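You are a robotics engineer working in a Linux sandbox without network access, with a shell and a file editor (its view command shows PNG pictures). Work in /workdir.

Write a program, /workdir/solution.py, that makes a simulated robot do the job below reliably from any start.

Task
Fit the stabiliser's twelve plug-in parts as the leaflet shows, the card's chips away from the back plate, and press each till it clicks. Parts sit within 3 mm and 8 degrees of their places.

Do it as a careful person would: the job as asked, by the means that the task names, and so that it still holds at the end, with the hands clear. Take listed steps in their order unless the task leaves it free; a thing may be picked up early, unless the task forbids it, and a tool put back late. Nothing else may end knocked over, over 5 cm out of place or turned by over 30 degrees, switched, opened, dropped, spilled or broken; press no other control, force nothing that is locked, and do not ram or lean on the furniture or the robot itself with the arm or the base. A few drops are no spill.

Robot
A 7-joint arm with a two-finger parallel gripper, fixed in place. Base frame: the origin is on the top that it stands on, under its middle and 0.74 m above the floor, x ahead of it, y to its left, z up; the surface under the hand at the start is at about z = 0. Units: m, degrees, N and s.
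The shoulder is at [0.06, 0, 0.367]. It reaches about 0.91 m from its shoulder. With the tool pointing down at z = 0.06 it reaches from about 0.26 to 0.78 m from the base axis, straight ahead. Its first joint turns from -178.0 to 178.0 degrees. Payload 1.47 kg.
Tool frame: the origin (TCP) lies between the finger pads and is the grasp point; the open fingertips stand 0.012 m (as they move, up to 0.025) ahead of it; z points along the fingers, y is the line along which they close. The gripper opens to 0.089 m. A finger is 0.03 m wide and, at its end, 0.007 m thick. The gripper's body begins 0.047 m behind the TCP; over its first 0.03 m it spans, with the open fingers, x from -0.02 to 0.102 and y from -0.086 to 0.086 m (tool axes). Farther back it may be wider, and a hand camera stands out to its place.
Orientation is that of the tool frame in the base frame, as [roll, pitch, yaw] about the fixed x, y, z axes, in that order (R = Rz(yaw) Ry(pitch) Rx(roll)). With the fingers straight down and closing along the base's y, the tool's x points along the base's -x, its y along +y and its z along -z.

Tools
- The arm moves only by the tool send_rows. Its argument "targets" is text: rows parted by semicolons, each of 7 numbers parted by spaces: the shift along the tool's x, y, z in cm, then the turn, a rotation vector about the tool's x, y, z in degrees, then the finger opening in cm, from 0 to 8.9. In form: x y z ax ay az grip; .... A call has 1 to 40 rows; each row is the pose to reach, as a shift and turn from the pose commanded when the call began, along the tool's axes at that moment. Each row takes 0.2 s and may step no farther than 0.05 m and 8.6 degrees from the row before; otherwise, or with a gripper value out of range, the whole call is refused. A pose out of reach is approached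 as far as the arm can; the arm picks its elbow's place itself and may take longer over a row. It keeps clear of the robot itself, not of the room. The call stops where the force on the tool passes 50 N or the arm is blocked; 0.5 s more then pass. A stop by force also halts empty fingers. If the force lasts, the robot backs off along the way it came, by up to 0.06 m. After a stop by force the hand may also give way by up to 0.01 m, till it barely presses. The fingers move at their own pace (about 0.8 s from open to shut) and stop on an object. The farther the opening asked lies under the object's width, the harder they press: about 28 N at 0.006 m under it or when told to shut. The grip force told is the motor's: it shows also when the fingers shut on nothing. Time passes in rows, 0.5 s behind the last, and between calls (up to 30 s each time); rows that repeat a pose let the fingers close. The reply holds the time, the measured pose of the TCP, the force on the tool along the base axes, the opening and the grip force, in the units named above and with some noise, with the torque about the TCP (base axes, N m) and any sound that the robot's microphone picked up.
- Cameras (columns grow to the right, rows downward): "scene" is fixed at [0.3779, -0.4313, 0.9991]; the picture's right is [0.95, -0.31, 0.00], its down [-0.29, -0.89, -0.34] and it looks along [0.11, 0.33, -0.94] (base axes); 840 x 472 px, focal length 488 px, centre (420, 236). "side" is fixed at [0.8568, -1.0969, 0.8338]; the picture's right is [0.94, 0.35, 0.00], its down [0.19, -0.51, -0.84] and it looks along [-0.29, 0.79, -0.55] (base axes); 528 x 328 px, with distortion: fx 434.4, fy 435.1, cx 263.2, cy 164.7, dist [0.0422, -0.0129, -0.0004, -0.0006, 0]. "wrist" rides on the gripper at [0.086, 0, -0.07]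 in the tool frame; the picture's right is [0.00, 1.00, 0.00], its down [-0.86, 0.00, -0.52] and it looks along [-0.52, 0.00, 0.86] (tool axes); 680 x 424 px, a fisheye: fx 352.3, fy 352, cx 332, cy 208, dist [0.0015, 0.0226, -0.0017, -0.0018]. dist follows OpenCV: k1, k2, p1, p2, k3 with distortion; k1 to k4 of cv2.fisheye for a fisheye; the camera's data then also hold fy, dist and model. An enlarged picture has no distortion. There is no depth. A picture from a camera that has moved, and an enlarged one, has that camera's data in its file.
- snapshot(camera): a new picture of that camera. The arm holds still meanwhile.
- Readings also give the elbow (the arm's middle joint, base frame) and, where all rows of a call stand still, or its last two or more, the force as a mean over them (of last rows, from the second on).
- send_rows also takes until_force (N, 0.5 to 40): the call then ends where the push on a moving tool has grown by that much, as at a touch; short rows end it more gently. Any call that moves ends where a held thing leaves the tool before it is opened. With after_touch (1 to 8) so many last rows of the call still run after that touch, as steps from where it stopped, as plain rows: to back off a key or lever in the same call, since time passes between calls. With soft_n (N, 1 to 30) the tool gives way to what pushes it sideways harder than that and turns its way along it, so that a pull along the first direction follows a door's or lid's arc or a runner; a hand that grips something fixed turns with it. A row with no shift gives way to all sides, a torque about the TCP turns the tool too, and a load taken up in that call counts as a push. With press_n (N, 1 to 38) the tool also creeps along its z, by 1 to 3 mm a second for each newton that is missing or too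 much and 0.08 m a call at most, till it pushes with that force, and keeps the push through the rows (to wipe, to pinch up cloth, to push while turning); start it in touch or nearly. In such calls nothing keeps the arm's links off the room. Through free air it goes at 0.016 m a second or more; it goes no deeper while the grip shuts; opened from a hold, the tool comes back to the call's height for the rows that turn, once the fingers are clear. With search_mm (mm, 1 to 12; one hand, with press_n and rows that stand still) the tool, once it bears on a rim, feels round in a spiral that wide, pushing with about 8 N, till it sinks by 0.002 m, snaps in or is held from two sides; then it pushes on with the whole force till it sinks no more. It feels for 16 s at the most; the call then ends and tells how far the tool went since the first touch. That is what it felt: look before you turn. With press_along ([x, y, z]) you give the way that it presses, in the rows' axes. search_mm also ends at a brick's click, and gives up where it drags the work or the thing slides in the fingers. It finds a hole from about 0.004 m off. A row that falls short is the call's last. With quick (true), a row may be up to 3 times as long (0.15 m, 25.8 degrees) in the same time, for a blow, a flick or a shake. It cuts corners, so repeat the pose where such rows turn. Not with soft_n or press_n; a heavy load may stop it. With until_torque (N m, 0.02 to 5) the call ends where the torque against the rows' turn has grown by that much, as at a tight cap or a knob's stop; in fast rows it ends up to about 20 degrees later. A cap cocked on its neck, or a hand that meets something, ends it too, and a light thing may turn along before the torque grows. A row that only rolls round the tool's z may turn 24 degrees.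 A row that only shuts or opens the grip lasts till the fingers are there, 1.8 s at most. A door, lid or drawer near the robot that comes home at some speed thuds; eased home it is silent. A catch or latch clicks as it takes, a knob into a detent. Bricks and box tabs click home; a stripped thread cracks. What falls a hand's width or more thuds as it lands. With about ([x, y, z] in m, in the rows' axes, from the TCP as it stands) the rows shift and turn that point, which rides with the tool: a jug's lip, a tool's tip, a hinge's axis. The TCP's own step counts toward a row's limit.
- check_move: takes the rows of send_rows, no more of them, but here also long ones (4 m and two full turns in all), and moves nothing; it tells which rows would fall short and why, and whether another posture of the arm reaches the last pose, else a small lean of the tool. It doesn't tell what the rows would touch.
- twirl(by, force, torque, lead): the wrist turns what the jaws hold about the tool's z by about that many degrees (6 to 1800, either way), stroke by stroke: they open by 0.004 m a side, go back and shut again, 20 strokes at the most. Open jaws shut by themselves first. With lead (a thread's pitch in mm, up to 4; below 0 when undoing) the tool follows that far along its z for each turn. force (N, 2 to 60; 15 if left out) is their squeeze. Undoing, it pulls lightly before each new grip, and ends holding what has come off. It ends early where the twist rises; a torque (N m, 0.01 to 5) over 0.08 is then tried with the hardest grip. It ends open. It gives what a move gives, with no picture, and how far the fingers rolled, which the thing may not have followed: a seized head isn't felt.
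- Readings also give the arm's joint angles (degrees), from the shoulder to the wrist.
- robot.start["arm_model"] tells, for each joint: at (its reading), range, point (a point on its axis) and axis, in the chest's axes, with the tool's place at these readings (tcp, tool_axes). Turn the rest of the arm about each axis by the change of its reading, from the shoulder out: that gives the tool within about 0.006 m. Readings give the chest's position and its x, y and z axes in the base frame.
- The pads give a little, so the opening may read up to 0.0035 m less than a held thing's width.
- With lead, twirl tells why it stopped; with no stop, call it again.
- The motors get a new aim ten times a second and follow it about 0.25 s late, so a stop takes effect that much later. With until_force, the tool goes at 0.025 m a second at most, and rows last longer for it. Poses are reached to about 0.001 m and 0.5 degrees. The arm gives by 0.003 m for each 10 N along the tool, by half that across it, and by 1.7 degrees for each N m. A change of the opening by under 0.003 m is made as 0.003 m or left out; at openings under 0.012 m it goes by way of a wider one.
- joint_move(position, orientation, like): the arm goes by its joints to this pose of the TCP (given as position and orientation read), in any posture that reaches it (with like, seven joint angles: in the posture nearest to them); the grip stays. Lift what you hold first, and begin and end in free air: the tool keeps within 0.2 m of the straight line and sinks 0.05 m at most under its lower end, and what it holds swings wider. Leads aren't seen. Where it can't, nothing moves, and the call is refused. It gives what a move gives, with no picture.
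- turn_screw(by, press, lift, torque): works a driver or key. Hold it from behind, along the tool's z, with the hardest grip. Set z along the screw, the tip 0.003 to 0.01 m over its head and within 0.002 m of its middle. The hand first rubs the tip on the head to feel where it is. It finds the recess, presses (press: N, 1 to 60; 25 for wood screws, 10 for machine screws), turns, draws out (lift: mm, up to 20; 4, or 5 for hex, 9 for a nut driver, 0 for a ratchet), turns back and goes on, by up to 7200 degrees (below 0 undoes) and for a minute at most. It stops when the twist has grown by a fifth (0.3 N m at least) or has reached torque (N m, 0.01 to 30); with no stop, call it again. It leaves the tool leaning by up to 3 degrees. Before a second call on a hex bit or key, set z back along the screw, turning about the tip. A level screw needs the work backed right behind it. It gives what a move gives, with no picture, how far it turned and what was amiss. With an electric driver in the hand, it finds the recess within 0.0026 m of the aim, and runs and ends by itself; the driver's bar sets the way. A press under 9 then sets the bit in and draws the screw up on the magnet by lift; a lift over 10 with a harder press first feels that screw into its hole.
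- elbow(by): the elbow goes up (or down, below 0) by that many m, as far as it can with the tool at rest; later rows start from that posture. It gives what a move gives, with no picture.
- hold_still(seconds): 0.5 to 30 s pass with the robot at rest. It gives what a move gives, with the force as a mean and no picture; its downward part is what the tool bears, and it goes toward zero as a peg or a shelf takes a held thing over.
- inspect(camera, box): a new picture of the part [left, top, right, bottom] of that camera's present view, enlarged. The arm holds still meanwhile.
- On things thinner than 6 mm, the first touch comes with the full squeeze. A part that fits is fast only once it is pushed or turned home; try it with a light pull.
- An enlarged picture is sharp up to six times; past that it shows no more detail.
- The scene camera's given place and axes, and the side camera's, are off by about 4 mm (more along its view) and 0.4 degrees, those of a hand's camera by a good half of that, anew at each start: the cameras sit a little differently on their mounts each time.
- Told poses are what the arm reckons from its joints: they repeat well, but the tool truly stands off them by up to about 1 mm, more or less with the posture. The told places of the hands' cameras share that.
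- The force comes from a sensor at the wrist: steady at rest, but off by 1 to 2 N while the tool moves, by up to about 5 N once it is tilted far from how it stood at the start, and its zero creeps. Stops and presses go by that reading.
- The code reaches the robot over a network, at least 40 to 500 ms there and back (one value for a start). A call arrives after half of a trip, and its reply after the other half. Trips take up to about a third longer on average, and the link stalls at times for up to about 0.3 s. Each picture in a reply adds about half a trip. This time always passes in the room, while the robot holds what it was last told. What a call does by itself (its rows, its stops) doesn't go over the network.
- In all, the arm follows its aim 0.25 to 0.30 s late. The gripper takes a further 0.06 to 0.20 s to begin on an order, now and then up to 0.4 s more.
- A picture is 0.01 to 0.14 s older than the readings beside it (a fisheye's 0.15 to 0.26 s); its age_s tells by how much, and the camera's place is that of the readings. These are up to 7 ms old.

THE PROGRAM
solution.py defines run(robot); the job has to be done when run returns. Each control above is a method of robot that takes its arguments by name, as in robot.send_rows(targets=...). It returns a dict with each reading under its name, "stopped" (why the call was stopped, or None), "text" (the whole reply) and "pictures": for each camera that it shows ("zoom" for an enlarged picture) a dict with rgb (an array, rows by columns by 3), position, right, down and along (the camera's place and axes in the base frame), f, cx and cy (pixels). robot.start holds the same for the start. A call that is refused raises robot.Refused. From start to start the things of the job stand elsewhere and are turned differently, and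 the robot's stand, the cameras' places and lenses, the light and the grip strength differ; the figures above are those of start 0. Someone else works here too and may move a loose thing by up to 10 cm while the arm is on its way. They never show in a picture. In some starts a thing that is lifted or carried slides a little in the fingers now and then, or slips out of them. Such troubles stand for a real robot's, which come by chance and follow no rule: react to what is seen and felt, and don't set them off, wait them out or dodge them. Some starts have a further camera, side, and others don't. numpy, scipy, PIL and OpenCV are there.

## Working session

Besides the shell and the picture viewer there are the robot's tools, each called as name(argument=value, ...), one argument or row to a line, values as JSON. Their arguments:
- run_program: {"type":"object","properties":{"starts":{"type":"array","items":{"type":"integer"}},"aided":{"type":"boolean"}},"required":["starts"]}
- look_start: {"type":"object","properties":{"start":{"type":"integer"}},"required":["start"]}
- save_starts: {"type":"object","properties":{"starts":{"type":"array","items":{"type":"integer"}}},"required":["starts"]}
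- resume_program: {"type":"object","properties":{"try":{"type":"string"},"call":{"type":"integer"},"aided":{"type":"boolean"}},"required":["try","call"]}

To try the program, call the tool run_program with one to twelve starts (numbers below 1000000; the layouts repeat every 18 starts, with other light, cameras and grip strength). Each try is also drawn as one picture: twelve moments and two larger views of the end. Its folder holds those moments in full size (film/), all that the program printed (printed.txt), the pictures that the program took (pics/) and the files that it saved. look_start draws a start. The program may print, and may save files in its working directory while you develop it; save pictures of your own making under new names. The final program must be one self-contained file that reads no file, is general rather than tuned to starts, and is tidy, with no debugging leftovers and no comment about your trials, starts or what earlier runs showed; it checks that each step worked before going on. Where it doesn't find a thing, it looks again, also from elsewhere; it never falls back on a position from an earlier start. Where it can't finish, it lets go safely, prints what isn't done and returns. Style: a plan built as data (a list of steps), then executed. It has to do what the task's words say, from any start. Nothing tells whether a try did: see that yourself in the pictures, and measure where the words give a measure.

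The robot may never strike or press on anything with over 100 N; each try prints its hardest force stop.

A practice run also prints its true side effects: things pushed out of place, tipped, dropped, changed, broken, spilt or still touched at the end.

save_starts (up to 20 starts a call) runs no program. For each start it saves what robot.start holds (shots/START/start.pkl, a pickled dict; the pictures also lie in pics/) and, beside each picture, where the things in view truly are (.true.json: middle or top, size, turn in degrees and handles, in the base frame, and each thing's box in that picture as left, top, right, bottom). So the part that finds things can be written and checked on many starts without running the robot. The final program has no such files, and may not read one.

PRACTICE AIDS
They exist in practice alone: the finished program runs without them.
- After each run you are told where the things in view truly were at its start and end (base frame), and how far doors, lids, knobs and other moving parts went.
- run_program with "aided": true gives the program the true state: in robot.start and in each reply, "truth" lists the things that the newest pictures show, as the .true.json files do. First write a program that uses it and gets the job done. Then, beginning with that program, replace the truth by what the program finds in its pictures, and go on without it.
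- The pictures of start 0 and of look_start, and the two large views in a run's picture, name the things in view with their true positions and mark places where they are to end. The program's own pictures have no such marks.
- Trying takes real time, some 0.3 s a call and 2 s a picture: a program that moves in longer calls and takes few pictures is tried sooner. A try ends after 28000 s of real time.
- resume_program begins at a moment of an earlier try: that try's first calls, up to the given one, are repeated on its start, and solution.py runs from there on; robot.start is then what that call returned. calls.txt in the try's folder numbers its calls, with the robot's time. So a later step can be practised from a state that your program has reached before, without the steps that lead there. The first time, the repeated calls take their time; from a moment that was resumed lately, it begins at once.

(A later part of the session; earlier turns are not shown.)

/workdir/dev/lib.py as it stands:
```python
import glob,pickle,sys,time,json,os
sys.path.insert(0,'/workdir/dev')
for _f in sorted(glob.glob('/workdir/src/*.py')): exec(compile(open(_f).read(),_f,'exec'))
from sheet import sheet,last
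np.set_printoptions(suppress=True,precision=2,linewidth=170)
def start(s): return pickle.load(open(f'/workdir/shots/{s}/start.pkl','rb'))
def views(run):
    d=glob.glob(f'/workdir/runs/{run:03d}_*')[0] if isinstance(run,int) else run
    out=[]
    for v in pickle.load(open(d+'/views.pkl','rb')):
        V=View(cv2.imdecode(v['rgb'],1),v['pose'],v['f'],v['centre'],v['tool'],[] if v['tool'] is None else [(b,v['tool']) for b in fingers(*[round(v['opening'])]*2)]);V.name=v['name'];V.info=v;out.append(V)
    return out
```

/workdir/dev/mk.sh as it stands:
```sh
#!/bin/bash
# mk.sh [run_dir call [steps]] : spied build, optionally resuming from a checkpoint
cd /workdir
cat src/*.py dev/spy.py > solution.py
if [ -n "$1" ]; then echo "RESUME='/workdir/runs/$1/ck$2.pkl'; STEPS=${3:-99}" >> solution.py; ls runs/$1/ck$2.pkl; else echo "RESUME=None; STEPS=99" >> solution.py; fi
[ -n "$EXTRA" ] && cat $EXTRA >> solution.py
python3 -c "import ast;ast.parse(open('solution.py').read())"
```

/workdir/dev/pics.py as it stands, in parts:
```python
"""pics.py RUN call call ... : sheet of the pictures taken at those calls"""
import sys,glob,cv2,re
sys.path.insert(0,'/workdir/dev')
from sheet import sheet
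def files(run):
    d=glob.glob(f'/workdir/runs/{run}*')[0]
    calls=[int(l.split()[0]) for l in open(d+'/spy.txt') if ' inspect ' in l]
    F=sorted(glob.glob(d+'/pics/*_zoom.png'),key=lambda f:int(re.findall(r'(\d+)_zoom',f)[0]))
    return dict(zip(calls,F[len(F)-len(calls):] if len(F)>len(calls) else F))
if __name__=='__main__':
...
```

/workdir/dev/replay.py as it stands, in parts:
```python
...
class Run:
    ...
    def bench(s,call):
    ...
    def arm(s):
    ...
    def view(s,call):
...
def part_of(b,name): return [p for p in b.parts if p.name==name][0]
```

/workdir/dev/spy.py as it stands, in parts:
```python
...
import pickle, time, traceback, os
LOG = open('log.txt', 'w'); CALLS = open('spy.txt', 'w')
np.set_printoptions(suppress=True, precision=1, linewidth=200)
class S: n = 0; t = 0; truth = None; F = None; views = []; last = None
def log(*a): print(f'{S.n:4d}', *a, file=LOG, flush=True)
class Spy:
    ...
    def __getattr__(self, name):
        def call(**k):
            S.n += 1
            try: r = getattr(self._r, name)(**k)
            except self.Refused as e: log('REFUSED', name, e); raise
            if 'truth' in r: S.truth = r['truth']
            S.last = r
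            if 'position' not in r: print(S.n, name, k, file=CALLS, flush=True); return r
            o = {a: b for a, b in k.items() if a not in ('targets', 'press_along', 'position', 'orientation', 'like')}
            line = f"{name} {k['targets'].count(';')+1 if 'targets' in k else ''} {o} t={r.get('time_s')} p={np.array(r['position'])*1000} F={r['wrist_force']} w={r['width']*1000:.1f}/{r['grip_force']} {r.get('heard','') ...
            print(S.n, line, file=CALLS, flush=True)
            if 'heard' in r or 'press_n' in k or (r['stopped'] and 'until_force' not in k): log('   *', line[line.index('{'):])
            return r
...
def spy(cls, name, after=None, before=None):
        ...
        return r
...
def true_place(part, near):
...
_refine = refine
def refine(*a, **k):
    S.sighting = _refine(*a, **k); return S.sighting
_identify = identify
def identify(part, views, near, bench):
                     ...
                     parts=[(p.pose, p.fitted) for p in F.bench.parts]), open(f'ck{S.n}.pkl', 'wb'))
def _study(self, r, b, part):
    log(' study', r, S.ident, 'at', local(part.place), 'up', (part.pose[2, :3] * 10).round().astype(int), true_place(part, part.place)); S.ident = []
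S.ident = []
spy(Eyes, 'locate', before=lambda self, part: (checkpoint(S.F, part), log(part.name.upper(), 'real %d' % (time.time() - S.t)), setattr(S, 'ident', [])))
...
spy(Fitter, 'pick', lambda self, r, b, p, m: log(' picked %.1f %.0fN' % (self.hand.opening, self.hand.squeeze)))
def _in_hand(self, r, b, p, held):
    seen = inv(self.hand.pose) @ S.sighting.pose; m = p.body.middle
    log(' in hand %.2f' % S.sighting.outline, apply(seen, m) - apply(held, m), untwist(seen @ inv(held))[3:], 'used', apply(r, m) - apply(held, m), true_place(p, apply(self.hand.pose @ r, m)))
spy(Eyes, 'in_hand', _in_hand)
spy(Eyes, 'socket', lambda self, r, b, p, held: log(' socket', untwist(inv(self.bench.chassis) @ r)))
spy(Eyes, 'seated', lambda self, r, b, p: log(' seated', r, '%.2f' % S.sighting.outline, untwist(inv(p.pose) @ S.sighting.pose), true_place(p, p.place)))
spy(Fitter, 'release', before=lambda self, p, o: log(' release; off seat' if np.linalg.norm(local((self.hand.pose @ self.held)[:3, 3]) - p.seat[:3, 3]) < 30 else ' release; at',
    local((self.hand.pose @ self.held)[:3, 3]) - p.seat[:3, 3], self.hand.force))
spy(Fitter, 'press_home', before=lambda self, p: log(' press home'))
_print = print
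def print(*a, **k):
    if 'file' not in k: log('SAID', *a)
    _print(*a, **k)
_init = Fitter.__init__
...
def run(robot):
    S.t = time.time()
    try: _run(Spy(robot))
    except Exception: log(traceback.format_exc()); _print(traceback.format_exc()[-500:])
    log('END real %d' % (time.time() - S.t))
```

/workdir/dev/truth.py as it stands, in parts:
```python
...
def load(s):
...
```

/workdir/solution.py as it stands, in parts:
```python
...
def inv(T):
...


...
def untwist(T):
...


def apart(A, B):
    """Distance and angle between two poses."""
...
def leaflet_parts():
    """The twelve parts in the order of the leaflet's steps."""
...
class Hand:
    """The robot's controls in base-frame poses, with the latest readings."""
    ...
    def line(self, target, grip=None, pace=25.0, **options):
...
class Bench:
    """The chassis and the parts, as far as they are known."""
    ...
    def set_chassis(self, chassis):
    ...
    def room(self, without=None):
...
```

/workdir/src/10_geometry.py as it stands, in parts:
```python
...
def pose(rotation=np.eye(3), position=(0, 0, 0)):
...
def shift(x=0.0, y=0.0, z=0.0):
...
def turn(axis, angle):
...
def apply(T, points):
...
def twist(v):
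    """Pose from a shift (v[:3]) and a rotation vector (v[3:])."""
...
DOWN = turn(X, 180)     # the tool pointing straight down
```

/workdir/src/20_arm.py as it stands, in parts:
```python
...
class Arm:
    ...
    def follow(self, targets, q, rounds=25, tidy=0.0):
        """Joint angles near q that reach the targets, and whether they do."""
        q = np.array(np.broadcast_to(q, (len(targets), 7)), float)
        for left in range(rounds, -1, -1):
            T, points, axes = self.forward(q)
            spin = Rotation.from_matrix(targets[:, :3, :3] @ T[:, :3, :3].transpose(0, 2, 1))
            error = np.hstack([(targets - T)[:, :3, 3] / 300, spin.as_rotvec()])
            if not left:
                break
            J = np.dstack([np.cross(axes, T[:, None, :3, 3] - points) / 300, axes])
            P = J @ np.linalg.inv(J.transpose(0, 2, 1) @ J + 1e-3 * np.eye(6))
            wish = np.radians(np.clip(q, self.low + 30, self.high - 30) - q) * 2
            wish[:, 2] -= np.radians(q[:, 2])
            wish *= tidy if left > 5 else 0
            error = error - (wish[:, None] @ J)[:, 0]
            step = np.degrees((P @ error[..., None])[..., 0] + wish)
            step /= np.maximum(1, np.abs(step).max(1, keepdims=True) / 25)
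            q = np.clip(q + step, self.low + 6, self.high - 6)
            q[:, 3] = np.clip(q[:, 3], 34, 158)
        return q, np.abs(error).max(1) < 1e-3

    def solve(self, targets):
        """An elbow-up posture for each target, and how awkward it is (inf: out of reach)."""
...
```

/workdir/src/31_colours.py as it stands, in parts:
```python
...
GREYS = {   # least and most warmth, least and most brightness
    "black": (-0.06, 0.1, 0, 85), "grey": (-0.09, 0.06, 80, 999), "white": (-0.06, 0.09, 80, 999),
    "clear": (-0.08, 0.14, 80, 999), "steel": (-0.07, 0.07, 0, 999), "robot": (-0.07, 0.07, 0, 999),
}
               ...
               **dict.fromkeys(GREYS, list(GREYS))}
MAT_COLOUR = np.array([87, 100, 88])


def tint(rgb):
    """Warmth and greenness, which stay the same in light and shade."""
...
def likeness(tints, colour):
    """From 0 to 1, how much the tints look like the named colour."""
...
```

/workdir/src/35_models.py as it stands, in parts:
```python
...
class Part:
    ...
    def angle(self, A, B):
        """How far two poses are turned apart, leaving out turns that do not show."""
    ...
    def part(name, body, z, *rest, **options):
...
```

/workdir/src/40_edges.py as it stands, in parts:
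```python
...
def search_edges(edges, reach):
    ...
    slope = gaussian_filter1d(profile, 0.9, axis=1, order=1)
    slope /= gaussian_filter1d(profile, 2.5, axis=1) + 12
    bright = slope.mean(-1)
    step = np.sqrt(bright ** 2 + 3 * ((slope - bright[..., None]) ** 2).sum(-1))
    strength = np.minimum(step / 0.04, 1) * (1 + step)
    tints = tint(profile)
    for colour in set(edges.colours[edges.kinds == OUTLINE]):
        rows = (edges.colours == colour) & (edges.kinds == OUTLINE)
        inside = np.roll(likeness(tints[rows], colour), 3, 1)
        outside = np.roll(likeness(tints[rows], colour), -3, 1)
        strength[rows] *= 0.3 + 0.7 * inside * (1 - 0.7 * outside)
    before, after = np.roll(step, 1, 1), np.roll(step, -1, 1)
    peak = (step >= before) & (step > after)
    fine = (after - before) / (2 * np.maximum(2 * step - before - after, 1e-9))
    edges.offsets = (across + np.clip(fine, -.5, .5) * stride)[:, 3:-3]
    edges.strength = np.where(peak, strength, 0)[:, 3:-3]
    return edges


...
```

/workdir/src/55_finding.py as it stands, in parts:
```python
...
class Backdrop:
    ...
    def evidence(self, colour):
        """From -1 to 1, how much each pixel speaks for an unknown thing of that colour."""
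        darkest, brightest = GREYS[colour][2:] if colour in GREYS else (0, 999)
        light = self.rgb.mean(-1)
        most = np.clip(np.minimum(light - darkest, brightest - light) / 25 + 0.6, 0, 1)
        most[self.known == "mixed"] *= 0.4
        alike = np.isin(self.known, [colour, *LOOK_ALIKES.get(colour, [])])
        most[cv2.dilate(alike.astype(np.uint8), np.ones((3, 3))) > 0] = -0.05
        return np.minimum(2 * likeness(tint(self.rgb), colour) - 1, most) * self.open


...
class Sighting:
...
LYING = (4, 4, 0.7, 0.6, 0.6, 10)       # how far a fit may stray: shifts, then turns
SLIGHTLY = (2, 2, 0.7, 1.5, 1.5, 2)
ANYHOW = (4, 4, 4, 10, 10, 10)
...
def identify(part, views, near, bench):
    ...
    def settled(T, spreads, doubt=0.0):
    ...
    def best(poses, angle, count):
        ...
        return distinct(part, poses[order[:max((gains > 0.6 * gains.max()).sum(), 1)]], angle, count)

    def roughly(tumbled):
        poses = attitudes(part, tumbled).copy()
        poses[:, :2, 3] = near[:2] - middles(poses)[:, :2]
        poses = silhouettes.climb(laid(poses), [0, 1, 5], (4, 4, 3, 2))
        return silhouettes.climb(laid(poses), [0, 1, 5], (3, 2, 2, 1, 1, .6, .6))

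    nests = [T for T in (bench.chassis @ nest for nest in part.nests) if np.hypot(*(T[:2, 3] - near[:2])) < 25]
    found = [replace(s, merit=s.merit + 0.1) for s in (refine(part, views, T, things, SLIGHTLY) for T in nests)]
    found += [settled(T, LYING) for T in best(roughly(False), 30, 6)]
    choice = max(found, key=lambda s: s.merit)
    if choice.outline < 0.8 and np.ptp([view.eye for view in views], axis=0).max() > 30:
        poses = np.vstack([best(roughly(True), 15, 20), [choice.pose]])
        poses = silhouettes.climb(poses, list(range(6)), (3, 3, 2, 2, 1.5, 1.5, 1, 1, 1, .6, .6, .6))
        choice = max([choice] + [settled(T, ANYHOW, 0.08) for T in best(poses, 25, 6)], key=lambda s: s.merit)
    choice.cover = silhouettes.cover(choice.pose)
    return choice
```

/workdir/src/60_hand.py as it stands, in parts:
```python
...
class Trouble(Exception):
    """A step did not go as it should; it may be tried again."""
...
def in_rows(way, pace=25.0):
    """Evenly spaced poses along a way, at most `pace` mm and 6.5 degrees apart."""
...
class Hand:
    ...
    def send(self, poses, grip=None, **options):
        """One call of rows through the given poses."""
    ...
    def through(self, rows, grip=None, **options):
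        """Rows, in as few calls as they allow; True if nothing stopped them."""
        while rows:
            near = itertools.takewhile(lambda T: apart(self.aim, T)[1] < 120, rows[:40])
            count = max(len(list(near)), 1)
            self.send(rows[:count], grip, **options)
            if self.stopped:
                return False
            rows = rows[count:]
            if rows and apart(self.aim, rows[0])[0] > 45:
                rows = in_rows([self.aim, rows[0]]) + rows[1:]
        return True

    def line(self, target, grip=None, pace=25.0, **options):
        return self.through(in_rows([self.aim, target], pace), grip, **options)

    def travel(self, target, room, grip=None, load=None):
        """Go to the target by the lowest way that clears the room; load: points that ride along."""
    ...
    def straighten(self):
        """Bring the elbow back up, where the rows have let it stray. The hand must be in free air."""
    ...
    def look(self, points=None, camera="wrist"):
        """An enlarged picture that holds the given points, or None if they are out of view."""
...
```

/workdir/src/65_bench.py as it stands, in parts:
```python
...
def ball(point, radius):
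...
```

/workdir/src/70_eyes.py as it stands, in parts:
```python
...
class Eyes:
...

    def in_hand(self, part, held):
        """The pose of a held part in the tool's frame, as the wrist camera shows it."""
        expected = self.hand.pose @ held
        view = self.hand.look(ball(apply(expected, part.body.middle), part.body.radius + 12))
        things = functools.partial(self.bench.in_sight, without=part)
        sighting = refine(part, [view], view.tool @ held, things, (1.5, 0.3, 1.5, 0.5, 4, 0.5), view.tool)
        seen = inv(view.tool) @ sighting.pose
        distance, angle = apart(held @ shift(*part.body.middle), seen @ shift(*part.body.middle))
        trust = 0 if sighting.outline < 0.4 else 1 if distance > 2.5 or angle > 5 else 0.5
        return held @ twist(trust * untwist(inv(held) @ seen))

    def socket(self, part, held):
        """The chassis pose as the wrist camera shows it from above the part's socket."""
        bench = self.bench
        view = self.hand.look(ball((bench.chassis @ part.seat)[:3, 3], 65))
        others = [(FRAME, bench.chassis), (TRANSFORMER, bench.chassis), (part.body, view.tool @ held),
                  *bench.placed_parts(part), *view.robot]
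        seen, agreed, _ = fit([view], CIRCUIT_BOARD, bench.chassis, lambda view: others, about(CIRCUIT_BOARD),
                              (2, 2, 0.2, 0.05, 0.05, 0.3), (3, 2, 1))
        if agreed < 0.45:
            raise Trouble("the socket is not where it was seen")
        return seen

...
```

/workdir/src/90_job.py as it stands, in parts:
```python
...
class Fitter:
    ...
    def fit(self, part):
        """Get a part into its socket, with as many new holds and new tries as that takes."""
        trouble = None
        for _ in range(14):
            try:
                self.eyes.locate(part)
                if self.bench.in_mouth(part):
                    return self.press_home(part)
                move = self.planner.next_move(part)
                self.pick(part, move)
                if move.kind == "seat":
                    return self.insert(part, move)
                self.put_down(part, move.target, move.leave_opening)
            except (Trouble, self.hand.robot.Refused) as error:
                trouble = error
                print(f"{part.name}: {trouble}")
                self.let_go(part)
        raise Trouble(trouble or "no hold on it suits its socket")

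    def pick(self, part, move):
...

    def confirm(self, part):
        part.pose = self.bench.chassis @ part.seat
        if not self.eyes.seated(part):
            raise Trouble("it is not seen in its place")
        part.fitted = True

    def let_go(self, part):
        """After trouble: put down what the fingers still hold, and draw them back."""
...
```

```bash
cd /workdir; python3 - <<'EOF'
p='src/31_colours.py';s=open(p).read()
s=s.replace('''MAT_COLOUR = np.array([87, 100, 88])
''','''MAT_COLOUR = np.array([87, 100, 88])
WOOD_TINT = np.array([0.27, 0.04])
''')
s+='''

def tinged(rgb, colour):
    """From 0 to 1, how much the pixels look like that colour on a face that mirrors the wooden table."""
    shares = (0.5, 1.0) if colour == "black" else (0.35,) if colour in GREYS else (0.6,)
    like = np.max([likeness(tint(rgb) - share * WOOD_TINT, colour) for share in shares], 0)
    return like * np.clip((70 - rgb.mean(-1)) / 20, 0, 1) if colour == "black" else like
'''
open(p,'w').write(s)
p='src/40_edges.py';s=open(p).read()
s=s.replace('''        inside = np.roll(likeness(tints[rows], colour), 3, 1)
        outside = np.roll(likeness(tints[rows], colour), -3, 1)
''','''        like = likeness(tints[rows], colour)
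        inside = np.roll(np.maximum(like, 0.75 * tinged(profile[rows], colour)), 3, 1)
        outside = np.roll(like, -3, 1)
''')
open(p,'w').write(s)
p='src/55_finding.py';s=open(p).read()
s=s.replace('''        return np.minimum(2 * likeness(tint(self.rgb), colour) - 1, most) * self.open
''','''        like = np.maximum(likeness(tint(self.rgb), colour), 0.55 * tinged(self.rgb, colour))
        return np.minimum(2 * like - 1, most) * self.open
''')
s=s.replace('''    found += [settled(T, LYING) for T in best(roughly(False), 30, 6)]
''','''    found += [settled(T, LYING) for T in best(roughly(False), 30, 6)]
    if part.pose is not None:
        found.append(settled(part.pose, LYING if np.abs(part.pose[2, :3]).max() > 0.99 else ANYHOW))
''')
open(p,'w').write(s)
p='src/90_job.py';s=open(p).read()
s=s.replace('''        trouble = None
        for _ in range(14):
''','''        troubles = []
        for _ in range(20):
''').replace('''            except (Trouble, self.hand.robot.Refused) as error:
                trouble = error
                print(f"{part.name}: {trouble}")
                self.let_go(part)
        raise Trouble(trouble or "no hold on it suits its socket")
''','''            except (Trouble, self.hand.robot.Refused) as trouble:
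                troubles.append(str(trouble))
                print(f"{part.name}: {trouble}")
                self.let_go(part)
                if troubles.count(troubles[-1]) > 4:
                    raise
        raise Trouble("no hold on it suits its socket")
''')
open(p,'w').write(s)
p='dev/spy.py';s=open(p).read()
s=s.replace('''            S.n += 1
''','''            S.n += 1
            if S.bad > LIMIT: raise RuntimeError('dev limit')
''').replace("last = None","last = None; bad = 0")
s=s.replace('''def _study(self, r, b, part):
''','''def _study(self, r, b, part):
    S.bad += not r
''').replace('''    if 'file' not in k: log('SAID', *a)
''','''    if 'file' not in k: log('SAID', *a); S.bad += 1
''').replace("def confirm","def confirm")
s=s.replace("spy(Fitter, 'press_home'","spy(Fitter, 'confirm', lambda *a: setattr(S, 'bad', 0))\nspy(Fitter, 'press_home'")
s=s.replace("except Exception: log(traceback.format_exc()); _print(traceback.format_exc()[-500:])","except Exception as e: log(traceback.format_exc() if 'dev limit' not in str(e) else e); _print(traceback.format_exc()[-200:])")
s=s.replace("LOG = open(","LIMIT = 3\nLOG = open(")
open(p,'w').write(s)
EOF
cat > dev/t15.py <<'EOF'
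from replay import *
R=Run('015');ims=[]
for name,calls in (('blue relay',(72,75)),('orange relay',(130,133,137)),('black relay',(165,168,172)),('black relay',(197,200,204)),('black relay',(223,227,230,233))):
  for prior in (1,0):
    b=R.bench(calls[0]);p=part_of(b,name);V=[R.view(c) for c in calls];near=p.place;T=p.pose
    if not prior: p.pose=None
    o=[]
    for k in range(1,len(V)+1):
        r=identify(p,V[:k][-3:],near,b);o.append('%.2f/%.2f/%.2f d%.0f a%.0f'%(r.outline,r.merit,r.cover,np.linalg.norm(apply(r.pose,p.body.middle)-near),p.angle(T,r.pose)))
    print(name,prior,o)
EOF
timeout 280 python3 -u dev/t15.py
```

```text
blue relay 1 ['0.94/1.14/0.55 d2 a0', '0.97/1.15/0.54 d2 a1']
blue relay 0 ['0.38/0.49/0.27 d8 a90', '0.97/1.07/0.54 d2 a1']
orange relay 1 ['0.97/1.17/0.75 d2 a0', '0.99/1.19/0.74 d2 a1', '0.91/1.09/0.48 d2 a1']
orange relay 0 ['0.44/0.55/0.46 d7 a90', '0.98/1.10/0.74 d2 a1', '0.91/1.01/0.48 d2 a1']
black relay 1 ['0.97/1.09/0.83 d1 a1', '0.74/0.88/0.62 d1 a0', '0.70/0.84/0.17 d0 a0']
black relay 0 ['0.97/1.09/0.83 d1 a1', '0.74/0.88/0.62 d1 a0', '0.70/0.84/0.17 d0 a0']
black relay 1 ['0.97/1.11/0.84 d2 a0', '0.95/1.09/0.74 d2 a0', '0.89/1.04/0.55 d2 a0']
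black relay 0 ['0.60/0.70/0.70 d11 a2', '0.95/1.01/0.74 d2 a0', '0.89/0.96/0.55 d2 a0']
black relay 1 ['0.93/1.13/0.44 d3 a0', '0.90/1.09/0.41 d3 a2', '0.88/0.96/0.40 d3 a2', '0.88/1.04/0.42 d3 a1']
black relay 0 ['0.55/0.70/0.32 d15 a90', '0.91/1.01/0.42 d3 a3', '0.50/0.62/0.17 d9 a179', '0.55/0.58/0.18 d9 a179']
```

```bash
cd /workdir; dev/mk.sh 015_start2 220
```

```text
runs/015_start2/ck220.pkl
```

resume_program(
  try="015_start2",
  call=220,
  aided=true,
)

```text
start 2: the program ran to its end; ended at 535 s after 103 calls; force stops 0; side effects: none; picture: runs/016_start2/film.png
truly, at the start (base frame, m): blue relay middle [0.302, 0.194, 0.022], turned -152.0 degrees; orange relay middle [0.1, 0.424, 0.022], turned 120.0 degrees; black relay middle [0.213, 0.398, 0.022], turned 171.0 degrees; cartridge fuse middle [0.205, 0.29, 0.023], turned 0.0 degrees; cartridge fuse middle [0.135, 0.29, 0.023], turned 0.0 degrees; fuse cover middle [0.168, 0.232, 0.023], turned 168.0 degrees; control card middle [0.58, 0.376, 0.034], turned 0.0 degrees; green link block middle [0.6, 0.302, 0.018], turned -71.0 degrees; grey link block middle [0.556, 0.164, 0.018], turned -160.0 degrees; pilot lamp middle [0.621, 0.256, 0.019], turned 67.0 degrees; heat sink middle [0.584, 0.197, 0.016], turned -9.0 degrees; trimmer cap middle [0.679, 0.261, 0.019], turned -149.0 degrees; stabiliser chassis middle [0.39, 0.322, 0.036], turned 0.0 degrees; stabiliser leaflet middle [0.39, 0.58, 0.133], turned 0.0 degrees; stabiliser job board middle [0.39, 0.31, 0.011], turned 0.0 degrees
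truly, at the end (base frame, m): blue relay middle [0.305, 0.326, 0.045], turned 180.0 degrees; orange relay middle [0.352, 0.326, 0.045], turned -180.0 degrees; black relay middle [0.399, 0.327, 0.046], turned -180.0 degrees; cartridge fuse middle [0.318, 0.275, 0.036], turned -180.0 degrees; cartridge fuse middle [0.135, 0.29, 0.023], turned 0.0 degrees; fuse cover middle [0.168, 0.232, 0.023], turned 168.0 degrees; control card middle [0.58, 0.376, 0.034], turned 0.0 degrees; green link block middle [0.6, 0.302, 0.018], turned -71.0 degrees; grey link block middle [0.556, 0.164, 0.018], turned -160.0 degrees; pilot lamp middle [0.618, 0.258, 0.019], turned 137.0 degrees; heat sink middle [0.584, 0.197, 0.016], turned -9.0 degrees; trimmer cap middle [0.679, 0.261, 0.019], turned -149.0 degrees; stabiliser chassis middle [0.39, 0.322, 0.036], turned 0.0 degrees; stabiliser job board middle [0.39, 0.31, 0.011], turned 0.0 degrees; stabiliser leaflet middle [0.39, 0.58, 0.133], turned 0.0 degrees
rear fuse: the arm does not reach there
front fuse: the fingers cannot get at it
front fuse: the arm does not reach there
front fuse: the arm does not reach there
front fuse: the arm does not reach there
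~^^^^^^^^^^^^^^^^^^^^^^^^^
  File "solution.py", line 1828, in call
    if S.bad > LIMIT: raise RuntimeError('dev limit')
                      ^^^^^^^^^^^^^^^^^^^^^^^^^^^^^^^
RuntimeError: dev limit
```

```bash
cd /workdir; head -120 runs/016*/log.txt | cut -c1-190
```

```text
 220 BLACK RELAY real 0
 227  study True ['0.93/1.13/0.28', '0.91/1.09/0.27'] at [ 120.7 -291.5   18.6] up [ 0  0 10] truth-est [-0.6  1.   0.3]
 227  move seat cost 0.2 w 21 16 16 lean -2 0 tip [-0.   0.  12.5]
 230  glance 0.88 [ 0.5  0.1 -0.1]
 238  picked 21.1 27N
 243  in hand 0.64 [0.6 0.5 0.6] [ 0.5 -1.5 -0.1] used [-0.5 -0.   0.1] truth-est [ 0.3 -0.6  0.9]
 244  socket [-0.1  0.  -0.5 -0.   0.  -0. ]
 249    * {'press_n': 24, 'search_mm': 4} t=433.6 p=[399.4 327.6  62.6] F=[-0.3, -0.2, 0.2] w=20.7/26.9 snap stopped in row 8: it sank and bears again, or is held from two sides [-0.0001, 0.
 249  release; off seat [ 0.2  2.4 -0.5] [-0.3 -0.2  0.2]
 253  seated True 0.76 [ 0.   0.9 -0.  -1.  -0.1  0.2] truth-est [-0.2  2.   1. ]
 253 REAR FUSE real 25
 259  study True ['0.74/1.03/0.86', '0.65/0.94/0.59'] at [-185.   -31.7   22.2] up [ 0  0 10] truth-est [-0.3  0.9  0.9]
 259  move seat cost 5.2 w 37.8 16 16 lean 0 0 tip [-0.  0.  1.]
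 259 SAID rear fuse: the arm does not reach there
 261 REAR FUSE real 31
 267  study True ['0.69/0.98/0.61', '0.67/0.95/0.55'] at [-184.6  -31.5   22.9] up [ 0  0 10] truth-est [-0.7  0.7  0.2]
 267  move seat cost 5.1 w 37.8 16 16 lean 2 0 tip [-0. -0. -1.]
 270  glance 0.86 [-0.   0.5 -0. ]
 278  picked 38.1 27N
 282  in hand 0.70 [-0.5 -0.1  2.5] [ 0.1  0.2 -0.2] used [-1.8 -0.3  2.5] truth-est [-0.2 -2.1  3.3]
 283  socket [-0.4 -0.1 -0.4  0.  -0.  -0. ]
 288    * {'press_n': 24, 'search_mm': 4} t=489.9 p=[318.  274.2  60.5] F=[-0.2, 0.6, 0.8] w=38.1/26.7 snap stopped in row 8: it sank and bears again, or is held from two sides [-0.0006, 0.0
 288  release; off seat [-0.4  2.1 -2.7] [-0.2  0.6  0.8]
 292  seated True 0.69 [-1.1  0.4 -1.5 -0.   0.4 -0.6] truth-est [-0.8  0.9  0.4]
 292 FRONT FUSE real 52
 299  study True ['0.77/0.96/0.81', '0.74/1.04/0.60'] at [-255.   -31.5   21.9] up [ 0  0 10] truth-est [-0.3  0.9  1.2]
 299 SAID front fuse: the fingers cannot get at it
 301 FRONT FUSE real 58
 307  study True ['0.70/1.00/0.59', '0.68/0.98/0.55'] at [-254.7  -31.6   23.1] up [ 0  0 10] truth-est [-0.6  0.9 -0.1]
 307  move seat cost 6.0 w 37.8 16 16 lean -5 -5 tip [0. 0. 0.]
 307 SAID front fuse: the arm does not reach there
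 309 FRONT FUSE real 62
 315  study True ['0.78/1.07/0.66', '0.73/1.02/0.58'] at [-254.7  -31.5   22.5] up [ 0  0 10] truth-est [-0.6  0.9  0.6]
 315  move seat cost 6.5 w 37.8 16 16 lean -5 -5 tip [ 0.   8.  -0.7]
 315 SAID front fuse: the arm does not reach there
 317 FRONT FUSE real 68
 323  study True ['0.70/0.99/0.60', '0.67/0.96/0.57'] at [-254.6  -31.4   22.9] up [ 0  0 10] truth-est [-0.7  0.8  0.2]
 323  move seat cost 6.1 w 37.8 16 16 lean -5 -5 tip [0. 0. 0.]
 323 SAID front fuse: the arm does not reach there
 324 dev limit
 324 END real 72
```

```bash
cd /workdir; cat > dev/t16.py <<'EOF'
from replay import *
A=Run('015').arm();print(A.low,A.high,A.points.round())
for z in (45,90,140):
  print('z',z)
  for r in (220,260,300,340,380,450):
    T=np.array([shift(60,0,0)@turn(Z,75)@shift(r,0,z)@turn(Z,yaw)@DOWN for yaw in range(0,360,30)])
    q,s=A.solve(T);print(r,s.round(1),q[0].round(),q[6].round())
EOF
timeout 280 python3 -u dev/t16.py
```

```text
[-175. -116. -175.   -3. -175.  -95. -175.] [175. 118. 175. 181. 175. 178. 175.] [[ 60.  -0. 367.]
 [ 60.  -0. 367.]
 [ 34. -56. 654.]
 [ 49.  -7. 664.]
 [155. 313. 566.]
 [155. 313. 566.]
 [179. 385. 470.]]
z 45
220 [inf inf inf inf inf inf inf inf inf inf inf inf] [  75. -102.    0.  158.    0.   73.   -0.] [ 64. -30.  32. 158.  41.  23. 158.]
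260 [inf inf inf inf inf inf inf inf inf inf inf inf] [ 75.  10.  -0. 158.  -0.   0.   0.] [ 93.  15.  -4. 158.  54.   1. 140.]
300 [inf inf inf inf inf inf inf inf inf inf inf inf] [ 75.  17.   0. 158.  -0.   2.  -0.] [ 96.  19. -10. 158.  43.   5. 148.]
340 [1.4 1.4 1.4 1.4 1.4 1.4 1.7 1.4 1.4 1.4 1.4 1.4] [ 75.  20.   0. 154.  -0.   6.  -0.] [ 99.  22. -16. 151.  38.   9. 151.]
380 [1.  1.  1.  1.  1.  1.  1.6 1.  1.  1.  1.  1. ] [ 75.  24.   0. 146.  -0.  10.  -0.] [100.  26. -19. 144.  35.  14. 154.]
450 [0.2 0.2 0.2 0.2 0.2 0.3 1.4 0.3 0.2 0.2 0.2 0.2] [ 75.  30.   0. 131.  -0.  18.  -0.] [100.  33. -21. 130.  32.  22. 156.]
z 90
220 [inf inf inf inf inf inf inf inf inf inf inf inf] [  75. -110.    0.  158.    0.   95.   -0.] [ 110. -110.   74.  158.   65.  101.  169.]
260 [inf inf inf inf inf inf inf inf inf inf inf inf] [ 75.  -9.   0. 158.   0.  16.  -0.] [ 54.  -9.  26. 158.  14.  16. 169.]
300 [inf inf inf inf inf inf inf inf inf inf inf inf] [ 75.   4.   0. 158.  -0.  13.  -0.] [ 95.   4. -19. 158.   4.  13. 169.]
340 [0.5 0.5 0.5 0.5 0.5 0.6 3.  0.6 0.5 0.5 0.5 0.5] [ 75.   9.   0. 155.  -0.  15.  -0.] [103.  11. -24. 155.  16.  16. 168.]
380 [0.2 0.2 0.2 0.2 0.2 0.3 2.4 0.3 0.2 0.2 0.2 0.2] [ 75.  14.   0. 147.  -0.  18.  -0.] [103.  16. -25. 147.  20.  20. 165.]
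450 [0.  0.  0.  0.  0.  0.1 2.1 0.1 0.  0.  0.  0. ] [ 75.  23.   0. 133.  -0.  24.  -0.] [102.  25. -25. 132.  24.  27. 163.]
z 140
220 [inf inf inf inf inf inf inf inf inf inf inf inf] [  75. -102.    0.  158.    0.   84.   -0.] [ 53. -73.  55. 158.  57.  69. 153.]
260 [inf inf inf inf inf inf inf inf inf inf inf inf] [ 75. -25.   0. 158.   0.  31.  -0.] [ 54. -25.  28. 158.  22.  32. 165.]
300 [inf inf inf inf inf inf inf inf inf inf inf inf] [ 75.  -9.   0. 158.   0.  26.  -0.] [ 55. -10.  22. 158.   8.  26. 169.]
340 [ 0.  0.  0.  0.  0.  0. inf  0.  0.  0.  0.  0.] [ 75.  -1.   0. 156.  -0.  26.  -0.] [ 71.  -1.   4. 156.   0.  26. 169.]
380 [ 0.  0.  0.  0.  0.  0. inf  0.  0.  0.  0.  0.] [ 75.   5.   0. 148.  -0.  28.  -0.] [ 88.   5. -13. 148.   2.  28. 169.]
450 [0.  0.  0.  0.  0.  0.1 inf 0.1 0.  0.  0.  0. ] [ 75.  15.   0. 133.  -0.  32.  -0.] [ 99.  17. -24. 133.  12.  33. 169.]
```

```bash
cd /workdir; cat $(ls src/*.py | grep -v 99_) > solution.py; cat >> solution.py <<'EOF'
def run(robot):
    np.set_printoptions(suppress=True,precision=0,linewidth=170)
    h=Hand(robot);f=open('log.txt','w')
    for az in (75,20):
      for z in (150,):
        for yaw in (180,90):
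          for r in (340,300,270,240,210,340):
            T=shift(60,0,0)@turn(Z,az)@shift(r,0,z)@turn(Z,yaw+(-90 if yaw==180 else -90))@DOWN
            h.line(T);print(az,z,yaw,r,np.array(apart(T,h.pose)),h.joints,h.stopped,file=f,flush=True)
    T=shift(60,0,0)@turn(Z,20)@shift(340,0,150)@DOWN
    for r in (300,270,240,210):
        v=untwist(inv(h.aim)@shift(60,0,0)@turn(Z,20)@shift(r,0,40)@DOWN)*[.1,.1,.1,1,1,1]
        print(r,robot.check_move(targets=' '.join('%.3f'%x for x in v)+' 8')['text'][:300],file=f,flush=True)
EOF
```

```text
(no output)
```

resume_program(
  try="015_start2",
  call=41,
)

```text
start 2: the program crashed; ended at 56 s after 0 calls; force stops 0; side effects: none; picture: runs/017_start2/film.png
truly, at the start (base frame, m): blue relay middle [0.302, 0.194, 0.022], turned -152.0 degrees; orange relay middle [0.1, 0.424, 0.022], turned 120.0 degrees; black relay middle [0.213, 0.398, 0.022], turned 171.0 degrees; cartridge fuse middle [0.205, 0.29, 0.023], turned 0.0 degrees; cartridge fuse middle [0.135, 0.29, 0.023], turned 0.0 degrees; fuse cover middle [0.168, 0.232, 0.023], turned 168.0 degrees; control card middle [0.58, 0.376, 0.034], turned 0.0 degrees; green link block middle [0.6, 0.302, 0.018], turned -71.0 degrees; grey link block middle [0.556, 0.164, 0.018], turned -160.0 degrees; pilot lamp middle [0.621, 0.256, 0.019], turned 67.0 degrees; heat sink middle [0.584, 0.197, 0.016], turned -9.0 degrees; trimmer cap middle [0.679, 0.261, 0.019], turned -149.0 degrees; stabiliser chassis middle [0.39, 0.322, 0.036], turned 0.0 degrees; stabiliser leaflet middle [0.39, 0.58, 0.133], turned 0.0 degrees; stabiliser job board middle [0.39, 0.31, 0.011], turned 0.0 degrees
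truly, at the end (base frame, m): blue relay middle [0.302, 0.194, 0.022], turned -152.0 degrees; orange relay middle [0.1, 0.424, 0.022], turned 120.0 degrees; black relay middle [0.213, 0.398, 0.022], turned 171.0 degrees; cartridge fuse middle [0.205, 0.29, 0.023], turned 0.0 degrees; cartridge fuse middle [0.135, 0.29, 0.023], turned 0.0 degrees; fuse cover middle [0.168, 0.232, 0.023], turned 168.0 degrees; control card middle [0.58, 0.376, 0.034], turned 0.0 degrees; green link block middle [0.6, 0.302, 0.018], turned -71.0 degrees; grey link block middle [0.556, 0.164, 0.018], turned -160.0 degrees; pilot lamp middle [0.621, 0.256, 0.019], turned 67.0 degrees; heat sink middle [0.584, 0.197, 0.016], turned -9.0 degrees; trimmer cap middle [0.679, 0.261, 0.019], turned -149.0 degrees
Traceback (most recent call last):
  File "solution.py", line 1790, in run
    h=Hand(robot);f=open('log.txt','w')
  File "solution.py", line 1046, in __init__
    self.told_mount = inv(self.pose) @ camera_pose(self.lenses["wrist"])
                                                   ~~~~~~~~~~~^^^^^^^^^
KeyError: 'wrist'
```

```bash
cd /workdir; cat runs/017*/log.txt
```

```text
cat: 'runs/017*/log.txt': No such file or directory
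```

```bash
cd /workdir; sed -i "s|    h=Hand(robot);f=open|    import pickle;robot.start=dict(robot.start,pictures=pickle.load(open('/workdir/runs/015_start2/ck41.pkl','rb'))['lenses']);h=Hand(robot);f=open|" solution.py
```

```text
(no output)
```

resume_program(
  try="015_start2",
  call=41,
)

```text
start 2: the program did not end by itself; ended at 71243 s after 85474 calls; force stops 0; side effects: none; picture: runs/018_start2/film.png
truly, at the start (base frame, m): blue relay middle [0.302, 0.194, 0.022], turned -152.0 degrees; orange relay middle [0.1, 0.424, 0.022], turned 120.0 degrees; black relay middle [0.213, 0.398, 0.022], turned 171.0 degrees; cartridge fuse middle [0.205, 0.29, 0.023], turned 0.0 degrees; cartridge fuse middle [0.135, 0.29, 0.023], turned 0.0 degrees; fuse cover middle [0.168, 0.232, 0.023], turned 168.0 degrees; control card middle [0.58, 0.376, 0.034], turned 0.0 degrees; green link block middle [0.6, 0.302, 0.018], turned -71.0 degrees; grey link block middle [0.556, 0.164, 0.018], turned -160.0 degrees; pilot lamp middle [0.621, 0.256, 0.019], turned 67.0 degrees; heat sink middle [0.584, 0.197, 0.016], turned -9.0 degrees; trimmer cap middle [0.679, 0.261, 0.019], turned -149.0 degrees; stabiliser chassis middle [0.39, 0.322, 0.036], turned 0.0 degrees; stabiliser leaflet middle [0.39, 0.58, 0.133], turned 0.0 degrees; stabiliser job board middle [0.39, 0.31, 0.011], turned 0.0 degrees
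truly, at the end (base frame, m): blue relay middle [0.302, 0.194, 0.022], turned -152.0 degrees; orange relay middle [0.1, 0.424, 0.022], turned 120.0 degrees; black relay middle [0.213, 0.398, 0.022], turned 171.0 degrees; cartridge fuse middle [0.205, 0.29, 0.023], turned 0.0 degrees; cartridge fuse middle [0.135, 0.29, 0.023], turned 0.0 degrees; fuse cover middle [0.168, 0.232, 0.023], turned 168.0 degrees; control card middle [0.58, 0.376, 0.034], turned 0.0 degrees; green link block middle [0.6, 0.302, 0.018], turned -71.0 degrees; grey link block middle [0.556, 0.164, 0.018], turned -160.0 degrees; pilot lamp middle [0.621, 0.256, 0.019], turned 67.0 degrees; heat sink middle [0.584, 0.197, 0.016], turned -9.0 degrees; trimmer cap middle [0.679, 0.261, 0.019], turned -149.0 degrees; stabiliser chassis middle [0.39, 0.322, 0.036], turned 0.0 degrees; stabiliser job board middle [0.39, 0.31, 0.011], turned 0.0 degrees
```

```bash
cd /workdir; cat runs/018*/log.txt
```

```text
75 150 180 340 [167.  45.] [ 20. -46.  41. 174.  38.  51. 175.] None
75 150 180 300 [136.  45.] [ 20. -46.  41. 174.  38.  51. 175.] None
75 150 180 270 [117.  45.] [ 20. -46.  41. 174.  38.  51. 175.] None
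75 150 180 240 [102.  45.] [ 20. -46.  41. 174.  38.  51. 175.] None
75 150 180 210 [96. 45.] [ 20. -46.  41. 174.  38.  51. 175.] None
75 150 180 340 [167.  45.] [ 20. -46.  41. 174.  38.  51. 175.] None
```

```bash
cd /workdir; du -sh runs/018*; tail -3 runs/018*/calls.txt
```

```text
7.0M	runs/018_start2
85513 71241.1 s send_rows
85514 71241.9 s send_rows
85515 71242.8 s send_rows
```

```bash
cd /workdir; python3 - <<'EOF'
p='src/60_hand.py';s=open(p).read()
old=s[s.index("        while rows:\n"):s.index("    def line(")]
new='''        while rows:
            near = itertools.takewhile(lambda T: apart(self.aim, T)[1] < 120, rows[:40])
            count = max(len(list(near)), 1)
            self.send(rows[:count], grip, **options)
            if self.stopped:
                return False
            distance, angle = apart(self.pose, rows[count - 1])
            if distance > 8 or angle > 5:
                raise Trouble("the arm fell short of its aim")
            rows = rows[count:] and in_rows([self.aim, rows[count]], 45) + rows[count + 1:]
        return True

'''
s=s.replace(old,new);open(p,'w').write(s)
p='dev/spy.py';s=open(p).read()
s=s.replace("            if S.bad > LIMIT: raise","            if S.bad > LIMIT or time.time() - S.t > 1200: raise")
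s=s.replace("    S.t = time.time()\n","    S.t = time.time(); import signal; signal.alarm(1300)\n")
open(p,'w').write(s)
EOF
grep -n "while " src/*.py
cat $(ls src/*.py | grep -v 99_) > solution.py; cat >> solution.py <<'EOF'
def run(robot):
    import pickle,signal;signal.alarm(100)
    np.set_printoptions(suppress=True,precision=0,linewidth=170)
    c=pickle.load(open('/workdir/runs/015_start2/ck41.pkl','rb'));robot.start=dict(robot.start,pictures=c['lenses'])
    h=Hand(robot);f=open('log.txt','w');b=Bench(leaflet_parts());b.set_chassis(c['chassis'])
    for az,z,yaw in ((10,60,180),(10,130,180),(10,130,90),(10,130,-90),(10,60,60),(75,130,180)):
          P=lambda r:shift(60,0,0)@turn(Z,az)@shift(r,0,z)@turn(Z,yaw+180)@DOWN
          h.travel(P(345),b.room());h.straighten()
          for r in (310,280,250,220,345):
            T=P(r);h.send(in_rows([h.aim,T])+[T]);print(az,z,yaw,r,np.array(apart(T,h.pose)),h.joints,h.stopped,file=f,flush=True)
EOF
```

```text
src/35_models.py:94:    pose: np.ndarray = None  # in the base frame, while it is known
src/55_finding.py:41:    while len(places) < count and score.max() > 0.1:
src/60_hand.py:63:        while rows:
```

resume_program(
  try="015_start2",
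  call=41,
)

```text
start 2: the program ran to its end; ended at 135 s after 44 calls; force stops 0; side effects: none; picture: runs/019_start2/film.png
truly, at the start (base frame, m): blue relay middle [0.302, 0.194, 0.022], turned -152.0 degrees; orange relay middle [0.1, 0.424, 0.022], turned 120.0 degrees; black relay middle [0.213, 0.398, 0.022], turned 171.0 degrees; cartridge fuse middle [0.205, 0.29, 0.023], turned 0.0 degrees; cartridge fuse middle [0.135, 0.29, 0.023], turned 0.0 degrees; fuse cover middle [0.168, 0.232, 0.023], turned 168.0 degrees; control card middle [0.58, 0.376, 0.034], turned 0.0 degrees; green link block middle [0.6, 0.302, 0.018], turned -71.0 degrees; grey link block middle [0.556, 0.164, 0.018], turned -160.0 degrees; pilot lamp middle [0.621, 0.256, 0.019], turned 67.0 degrees; heat sink middle [0.584, 0.197, 0.016], turned -9.0 degrees; trimmer cap middle [0.679, 0.261, 0.019], turned -149.0 degrees; stabiliser chassis middle [0.39, 0.322, 0.036], turned 0.0 degrees; stabiliser leaflet middle [0.39, 0.58, 0.133], turned 0.0 degrees; stabiliser job board middle [0.39, 0.31, 0.011], turned 0.0 degrees
truly, at the end (base frame, m): blue relay middle [0.302, 0.194, 0.022], turned -152.0 degrees; orange relay middle [0.1, 0.424, 0.022], turned 120.0 degrees; black relay middle [0.213, 0.398, 0.022], turned 171.0 degrees; cartridge fuse middle [0.205, 0.29, 0.023], turned 0.0 degrees; cartridge fuse middle [0.135, 0.29, 0.023], turned 0.0 degrees; fuse cover middle [0.168, 0.232, 0.023], turned 168.0 degrees; control card middle [0.58, 0.376, 0.034], turned 0.0 degrees; green link block middle [0.6, 0.302, 0.018], turned -71.0 degrees; grey link block middle [0.556, 0.164, 0.018], turned -160.0 degrees; pilot lamp middle [0.621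, 0.256, 0.019], turned 67.0 degrees; heat sink middle [0.584, 0.197, 0.016], turned -9.0 degrees; trimmer cap middle [0.679, 0.261, 0.019], turned -149.0 degrees; stabiliser chassis middle [0.39, 0.322, 0.036], turned 0.0 degrees; stabiliser job board middle [0.39, 0.31, 0.011], turned 0.0 degrees; stabiliser leaflet middle [0.39, 0.58, 0.133], turned 0.0 degrees
```

```bash
cd /workdir; cat runs/019*/log.txt
```

```text
10 60 180 310 [1. 0.] [ -5.  14.  10. 159. -20.   7.  15.] None
10 60 180 280 [1. 0.] [ -4.  12.   8. 165. -22.   4.  16.] None
10 60 180 250 [1. 0.] [ -0.   9.   3. 170. -25.   1.  18.] None
10 60 180 220 [1. 0.] [ 10.   7.  -9. 175. -29.  -2.  20.] None
10 60 180 345 [1. 0.] [ -8.  18.  13. 152. -22.  11.  16.] None
10 130 180 310 [0. 0.] [-13.  -4.  24. 161.   5.  23.  -3.] None
10 130 180 280 [0. 0.] [-11. -10.  23. 167.  11.  22.  -8.] None
10 130 180 250 [0. 0.] [ -7. -17.  22. 173.  16.  23. -10.] None
10 130 180 220 [0. 0.] [ -3. -24.  20. 178.  19.  26. -12.] None
10 130 180 345 [1. 0.] [-14.   2.  24. 155.  -2.  24.   1.] None
10 130 90 310 [1. 0.] [-10.  -4.  20. 162.   4.  22.  87.] None
10 130 90 280 [1. 0.] [ -7. -10.  20. 167.   9.  22.  84.] None
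10 130 90 250 [0. 0.] [ -4. -16.  19. 173.  14.  23.  81.] None
10 130 90 220 [0. 0.] [ -1. -24.  17. 179.  17.  25.  80.] None
10 130 90 345 [1. 0.] [-11.   2.  21. 155.  -1.  24.  91.] None
10 130 -90 310 [0. 0.] [-13.  -5.  24. 162.   5.  23. -93.] None
10 130 -90 280 [0. 0.] [-10. -10.  23. 167.  10.  22. -97.] None
10 130 -90 250 [1. 0.] [  -6.  -16.   21.  173.   15.   23. -100.] None
10 130 -90 220 [0. 0.] [  -2.  -24.   19.  179.   18.   25. -101.] None
10 130 -90 345 [1. 0.] [-13.   2.  22. 155.  -2.  24. -89.] None
10 60 60 310 [0. 0.] [ 20.  14.  -7. 160.  16.   7. 108.] None
10 60 60 280 [0. 0.] [ 20.  11.  -5. 165.  18.   4. 107.] None
10 60 60 250 [0. 0.] [ 16.   9.  -0. 171.  21.   1. 105.] None
10 60 60 220 [1. 0.] [  7.   6.  10. 176.  23.  -2. 104.] None
10 60 60 345 [0. 0.] [ 23.  18.  -9. 153.  17.  10. 107.] None
75 130 180 310 [0. 0.] [ 67.  -4.   8. 161.   2.  23.  -1.] None
75 130 180 280 [0. 0.] [ 73.  -9.   2. 167.   1.  23.  -0.] None
75 130 180 250 [1. 0.] [ 73. -16.   2. 174.   2.  22.  -1.] None
75 130 180 220 [1. 0.] [ 74. -24.   2. 179.   2.  24.  -1.] None
75 130 180 345 [0. 0.] [ 71.   1.   4. 155.  -0.  24.   0.] None
```

```bash
cd /workdir; python3 - <<'EOF'
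p='src/20_arm.py';s=open(p).read()
s=s.replace("q[:, 3] = np.clip(q[:, 3], 34, 158)","q[:, 3] = np.maximum(q[:, 3], 34)")
open(p,'w').write(s)
p='src/55_finding.py';s=open(p).read()
old=s[s.index("    nests = [T for T in"):s.index("    found += [settled(T, LYING) for T in best(roughly(False)")]
new='''    def nested(T):
        sighting = refine(part, views, T, things, SLIGHTLY)
        sighting.pose[2, 3] = T[2, 3]
        return replace(sighting, merit=sighting.merit + 0.1)

    found = [nested(T) for T in (bench.chassis @ nest for nest in part.nests) if np.hypot(*(T[:2, 3] - near[:2])) < 25]
'''
s=s.replace(old,new);open(p,'w').write(s)
p='src/70_eyes.py';s=open(p).read()
old=s[s.index("    def in_hand("):s.index("    def socket(")]
new='''    def in_hand(self, part, held):
        """The pose of a held part in the tool's frame, set right from the wrist camera's picture."""
        middle = shift(*part.body.middle)
        place = (self.hand.pose @ held @ middle)[:3, 3]
        view = self.hand.look(ball(place, part.body.radius + 16))
        things = functools.partial(self.bench.in_sight, without=part)
        sight = untwist(inv(view.tool) @ shift(*place - view.eye) @ view.tool)
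        facing = view.tool @ turn(Y, np.degrees(np.arctan2(sight[0], sight[2])))
        seen = refine(part, [view], view.tool @ held, things, (1.5, 0.3, 0.03, 0.3, 2, 0.3), facing)
        if seen.outline < 0.6:      # it may have slid or swung between the pads
            for x, z, swing in itertools.product((-5, 0, 5), (0, 5, 10), (-24, -12, 0, 12, 24)):
                slid = view.tool @ shift(x, 0, z) @ turn(Y, swing) @ held
                other = refine(part, [view], slid, things, (3, 0.3, 3, 0.3, 8, 0.3), view.tool, (4, 2, 1))
                seen = max(seen, replace(other, outline=other.outline - 0.15), key=lambda s: s.outline)
        change = untwist(inv(view.tool @ held @ middle) @ seen.pose @ middle)
        slight = np.linalg.norm(change[:3]) < 2 and np.linalg.norm(change[3:]) < 4
        trust = 0 if seen.outline < 0.45 else 0.5 if slight else 1
        return held @ middle @ twist(trust * change) @ inv(middle)

'''
s=s.replace(old,new);open(p,'w').write(s)
p='dev/spy.py';s=open(p).read()
old=s[s.index("def _in_hand("):s.index("spy(Eyes, 'socket'")]
new='''def _in_hand(self, r, b, p, held):
    m = p.body.middle; L = S.sightings[b:]; best = max(L, key=lambda s: s.outline)
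    log(' in hand', *['%.2f %s %s' % (s.outline, apply(inv(self.hand.pose) @ s.pose, m) - apply(held, m), untwist(inv(self.hand.pose) @ s.pose @ inv(held))[4].round(1)) for s in ([L[0], best] if len(L) > 1 else L)],
        'used', apply(r, m) - apply(held, m), true_place(p, apply(self.hand.pose @ r, m)))
spy(Eyes, 'in_hand', _in_hand, lambda *a: len(S.sightings))
'''
s=s.replace(old,new).replace("S.sighting = _refine(*a, **k); return","S.sighting = _refine(*a, **k); S.sightings.append(S.sighting); return").replace("last = None;","last = None; sightings = [];")
s=s.replace("""log('   *', line[line.index('{'):])""","""log('   *', line[line.index(' F='):].replace('stopped in row 8: it sank and bears again, or is held from two sides', 'sank'))""")
open(p,'w').write(s)
EOF
dev/mk.sh 016_start2 292; cat runs/016*/calls.txt | sed -n '1p;219,223p'
```

```text
runs/016_start2/ck292.pkl
1 0.1 s inspect
219 386.4 s send_rows
220 388.1 s send_rows
221 391.3 s send_rows
222 392.4 s hold_still
223 392.5 s inspect
```

resume_program(
  try="016_start2",
  call=292,
  aided=true,
)

```text
start 2: the program ran to its end; ended at 554 s after 42 calls; force stops 0; side effects: none; picture: runs/020_start2/film.png
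truly, at the start (base frame, m): blue relay middle [0.302, 0.194, 0.022], turned -152.0 degrees; orange relay middle [0.1, 0.424, 0.022], turned 120.0 degrees; black relay middle [0.213, 0.398, 0.022], turned 171.0 degrees; cartridge fuse middle [0.205, 0.29, 0.023], turned 0.0 degrees; cartridge fuse middle [0.135, 0.29, 0.023], turned 0.0 degrees; fuse cover middle [0.168, 0.232, 0.023], turned 168.0 degrees; control card middle [0.58, 0.376, 0.034], turned 0.0 degrees; green link block middle [0.6, 0.302, 0.018], turned -71.0 degrees; grey link block middle [0.556, 0.164, 0.018], turned -160.0 degrees; pilot lamp middle [0.621, 0.256, 0.019], turned 67.0 degrees; heat sink middle [0.584, 0.197, 0.016], turned -9.0 degrees; trimmer cap middle [0.679, 0.261, 0.019], turned -149.0 degrees; stabiliser chassis middle [0.39, 0.322, 0.036], turned 0.0 degrees; stabiliser leaflet middle [0.39, 0.58, 0.133], turned 0.0 degrees; stabiliser job board middle [0.39, 0.31, 0.011], turned 0.0 degrees
truly, at the end (base frame, m): blue relay middle [0.305, 0.326, 0.045], turned 180.0 degrees; orange relay middle [0.352, 0.326, 0.045], turned -180.0 degrees; black relay middle [0.399, 0.327, 0.046], turned -180.0 degrees; cartridge fuse middle [0.318, 0.275, 0.036], turned -180.0 degrees; cartridge fuse middle [0.318, 0.249, 0.036], turned 0.0 degrees; fuse cover middle [0.168, 0.232, 0.023], turned 168.0 degrees; control card middle [0.58, 0.376, 0.034], turned 0.0 degrees; green link block middle [0.6, 0.302, 0.018], turned -71.0 degrees; grey link block middle [0.556, 0.164, 0.018], turned -160.0 degrees; pilot lamp middle [0.618, 0.258, 0.019], turned 137.0 degrees; heat sink middle [0.584, 0.197, 0.016], turned -9.0 degrees; trimmer cap middle [0.679, 0.261, 0.019], turned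 -149.0 degrees; stabiliser chassis middle [0.39, 0.322, 0.036], turned 0.0 degrees; stabiliser job board middle [0.39, 0.31, 0.011], turned 0.0 degrees; stabiliser leaflet middle [0.39, 0.58, 0.133], turned 0.0 degrees
fuse cover: the arm was stopped on its way: stopped in row 10: the arm was blocked (arm near the robot's body); the commanded pose is now the measured one
fuse cover: the arm fell short of its aim
fuse cover: the arm fell short of its aim
fuse cover: the arm fell short of its aim
41, in call
    if S.bad > LIMIT or time.time() - S.t > 1200: raise RuntimeError('dev limit')
                                                  ^^^^^^^^^^^^^^^^^^^^^^^^^^^^^^^
RuntimeError: dev limit
```

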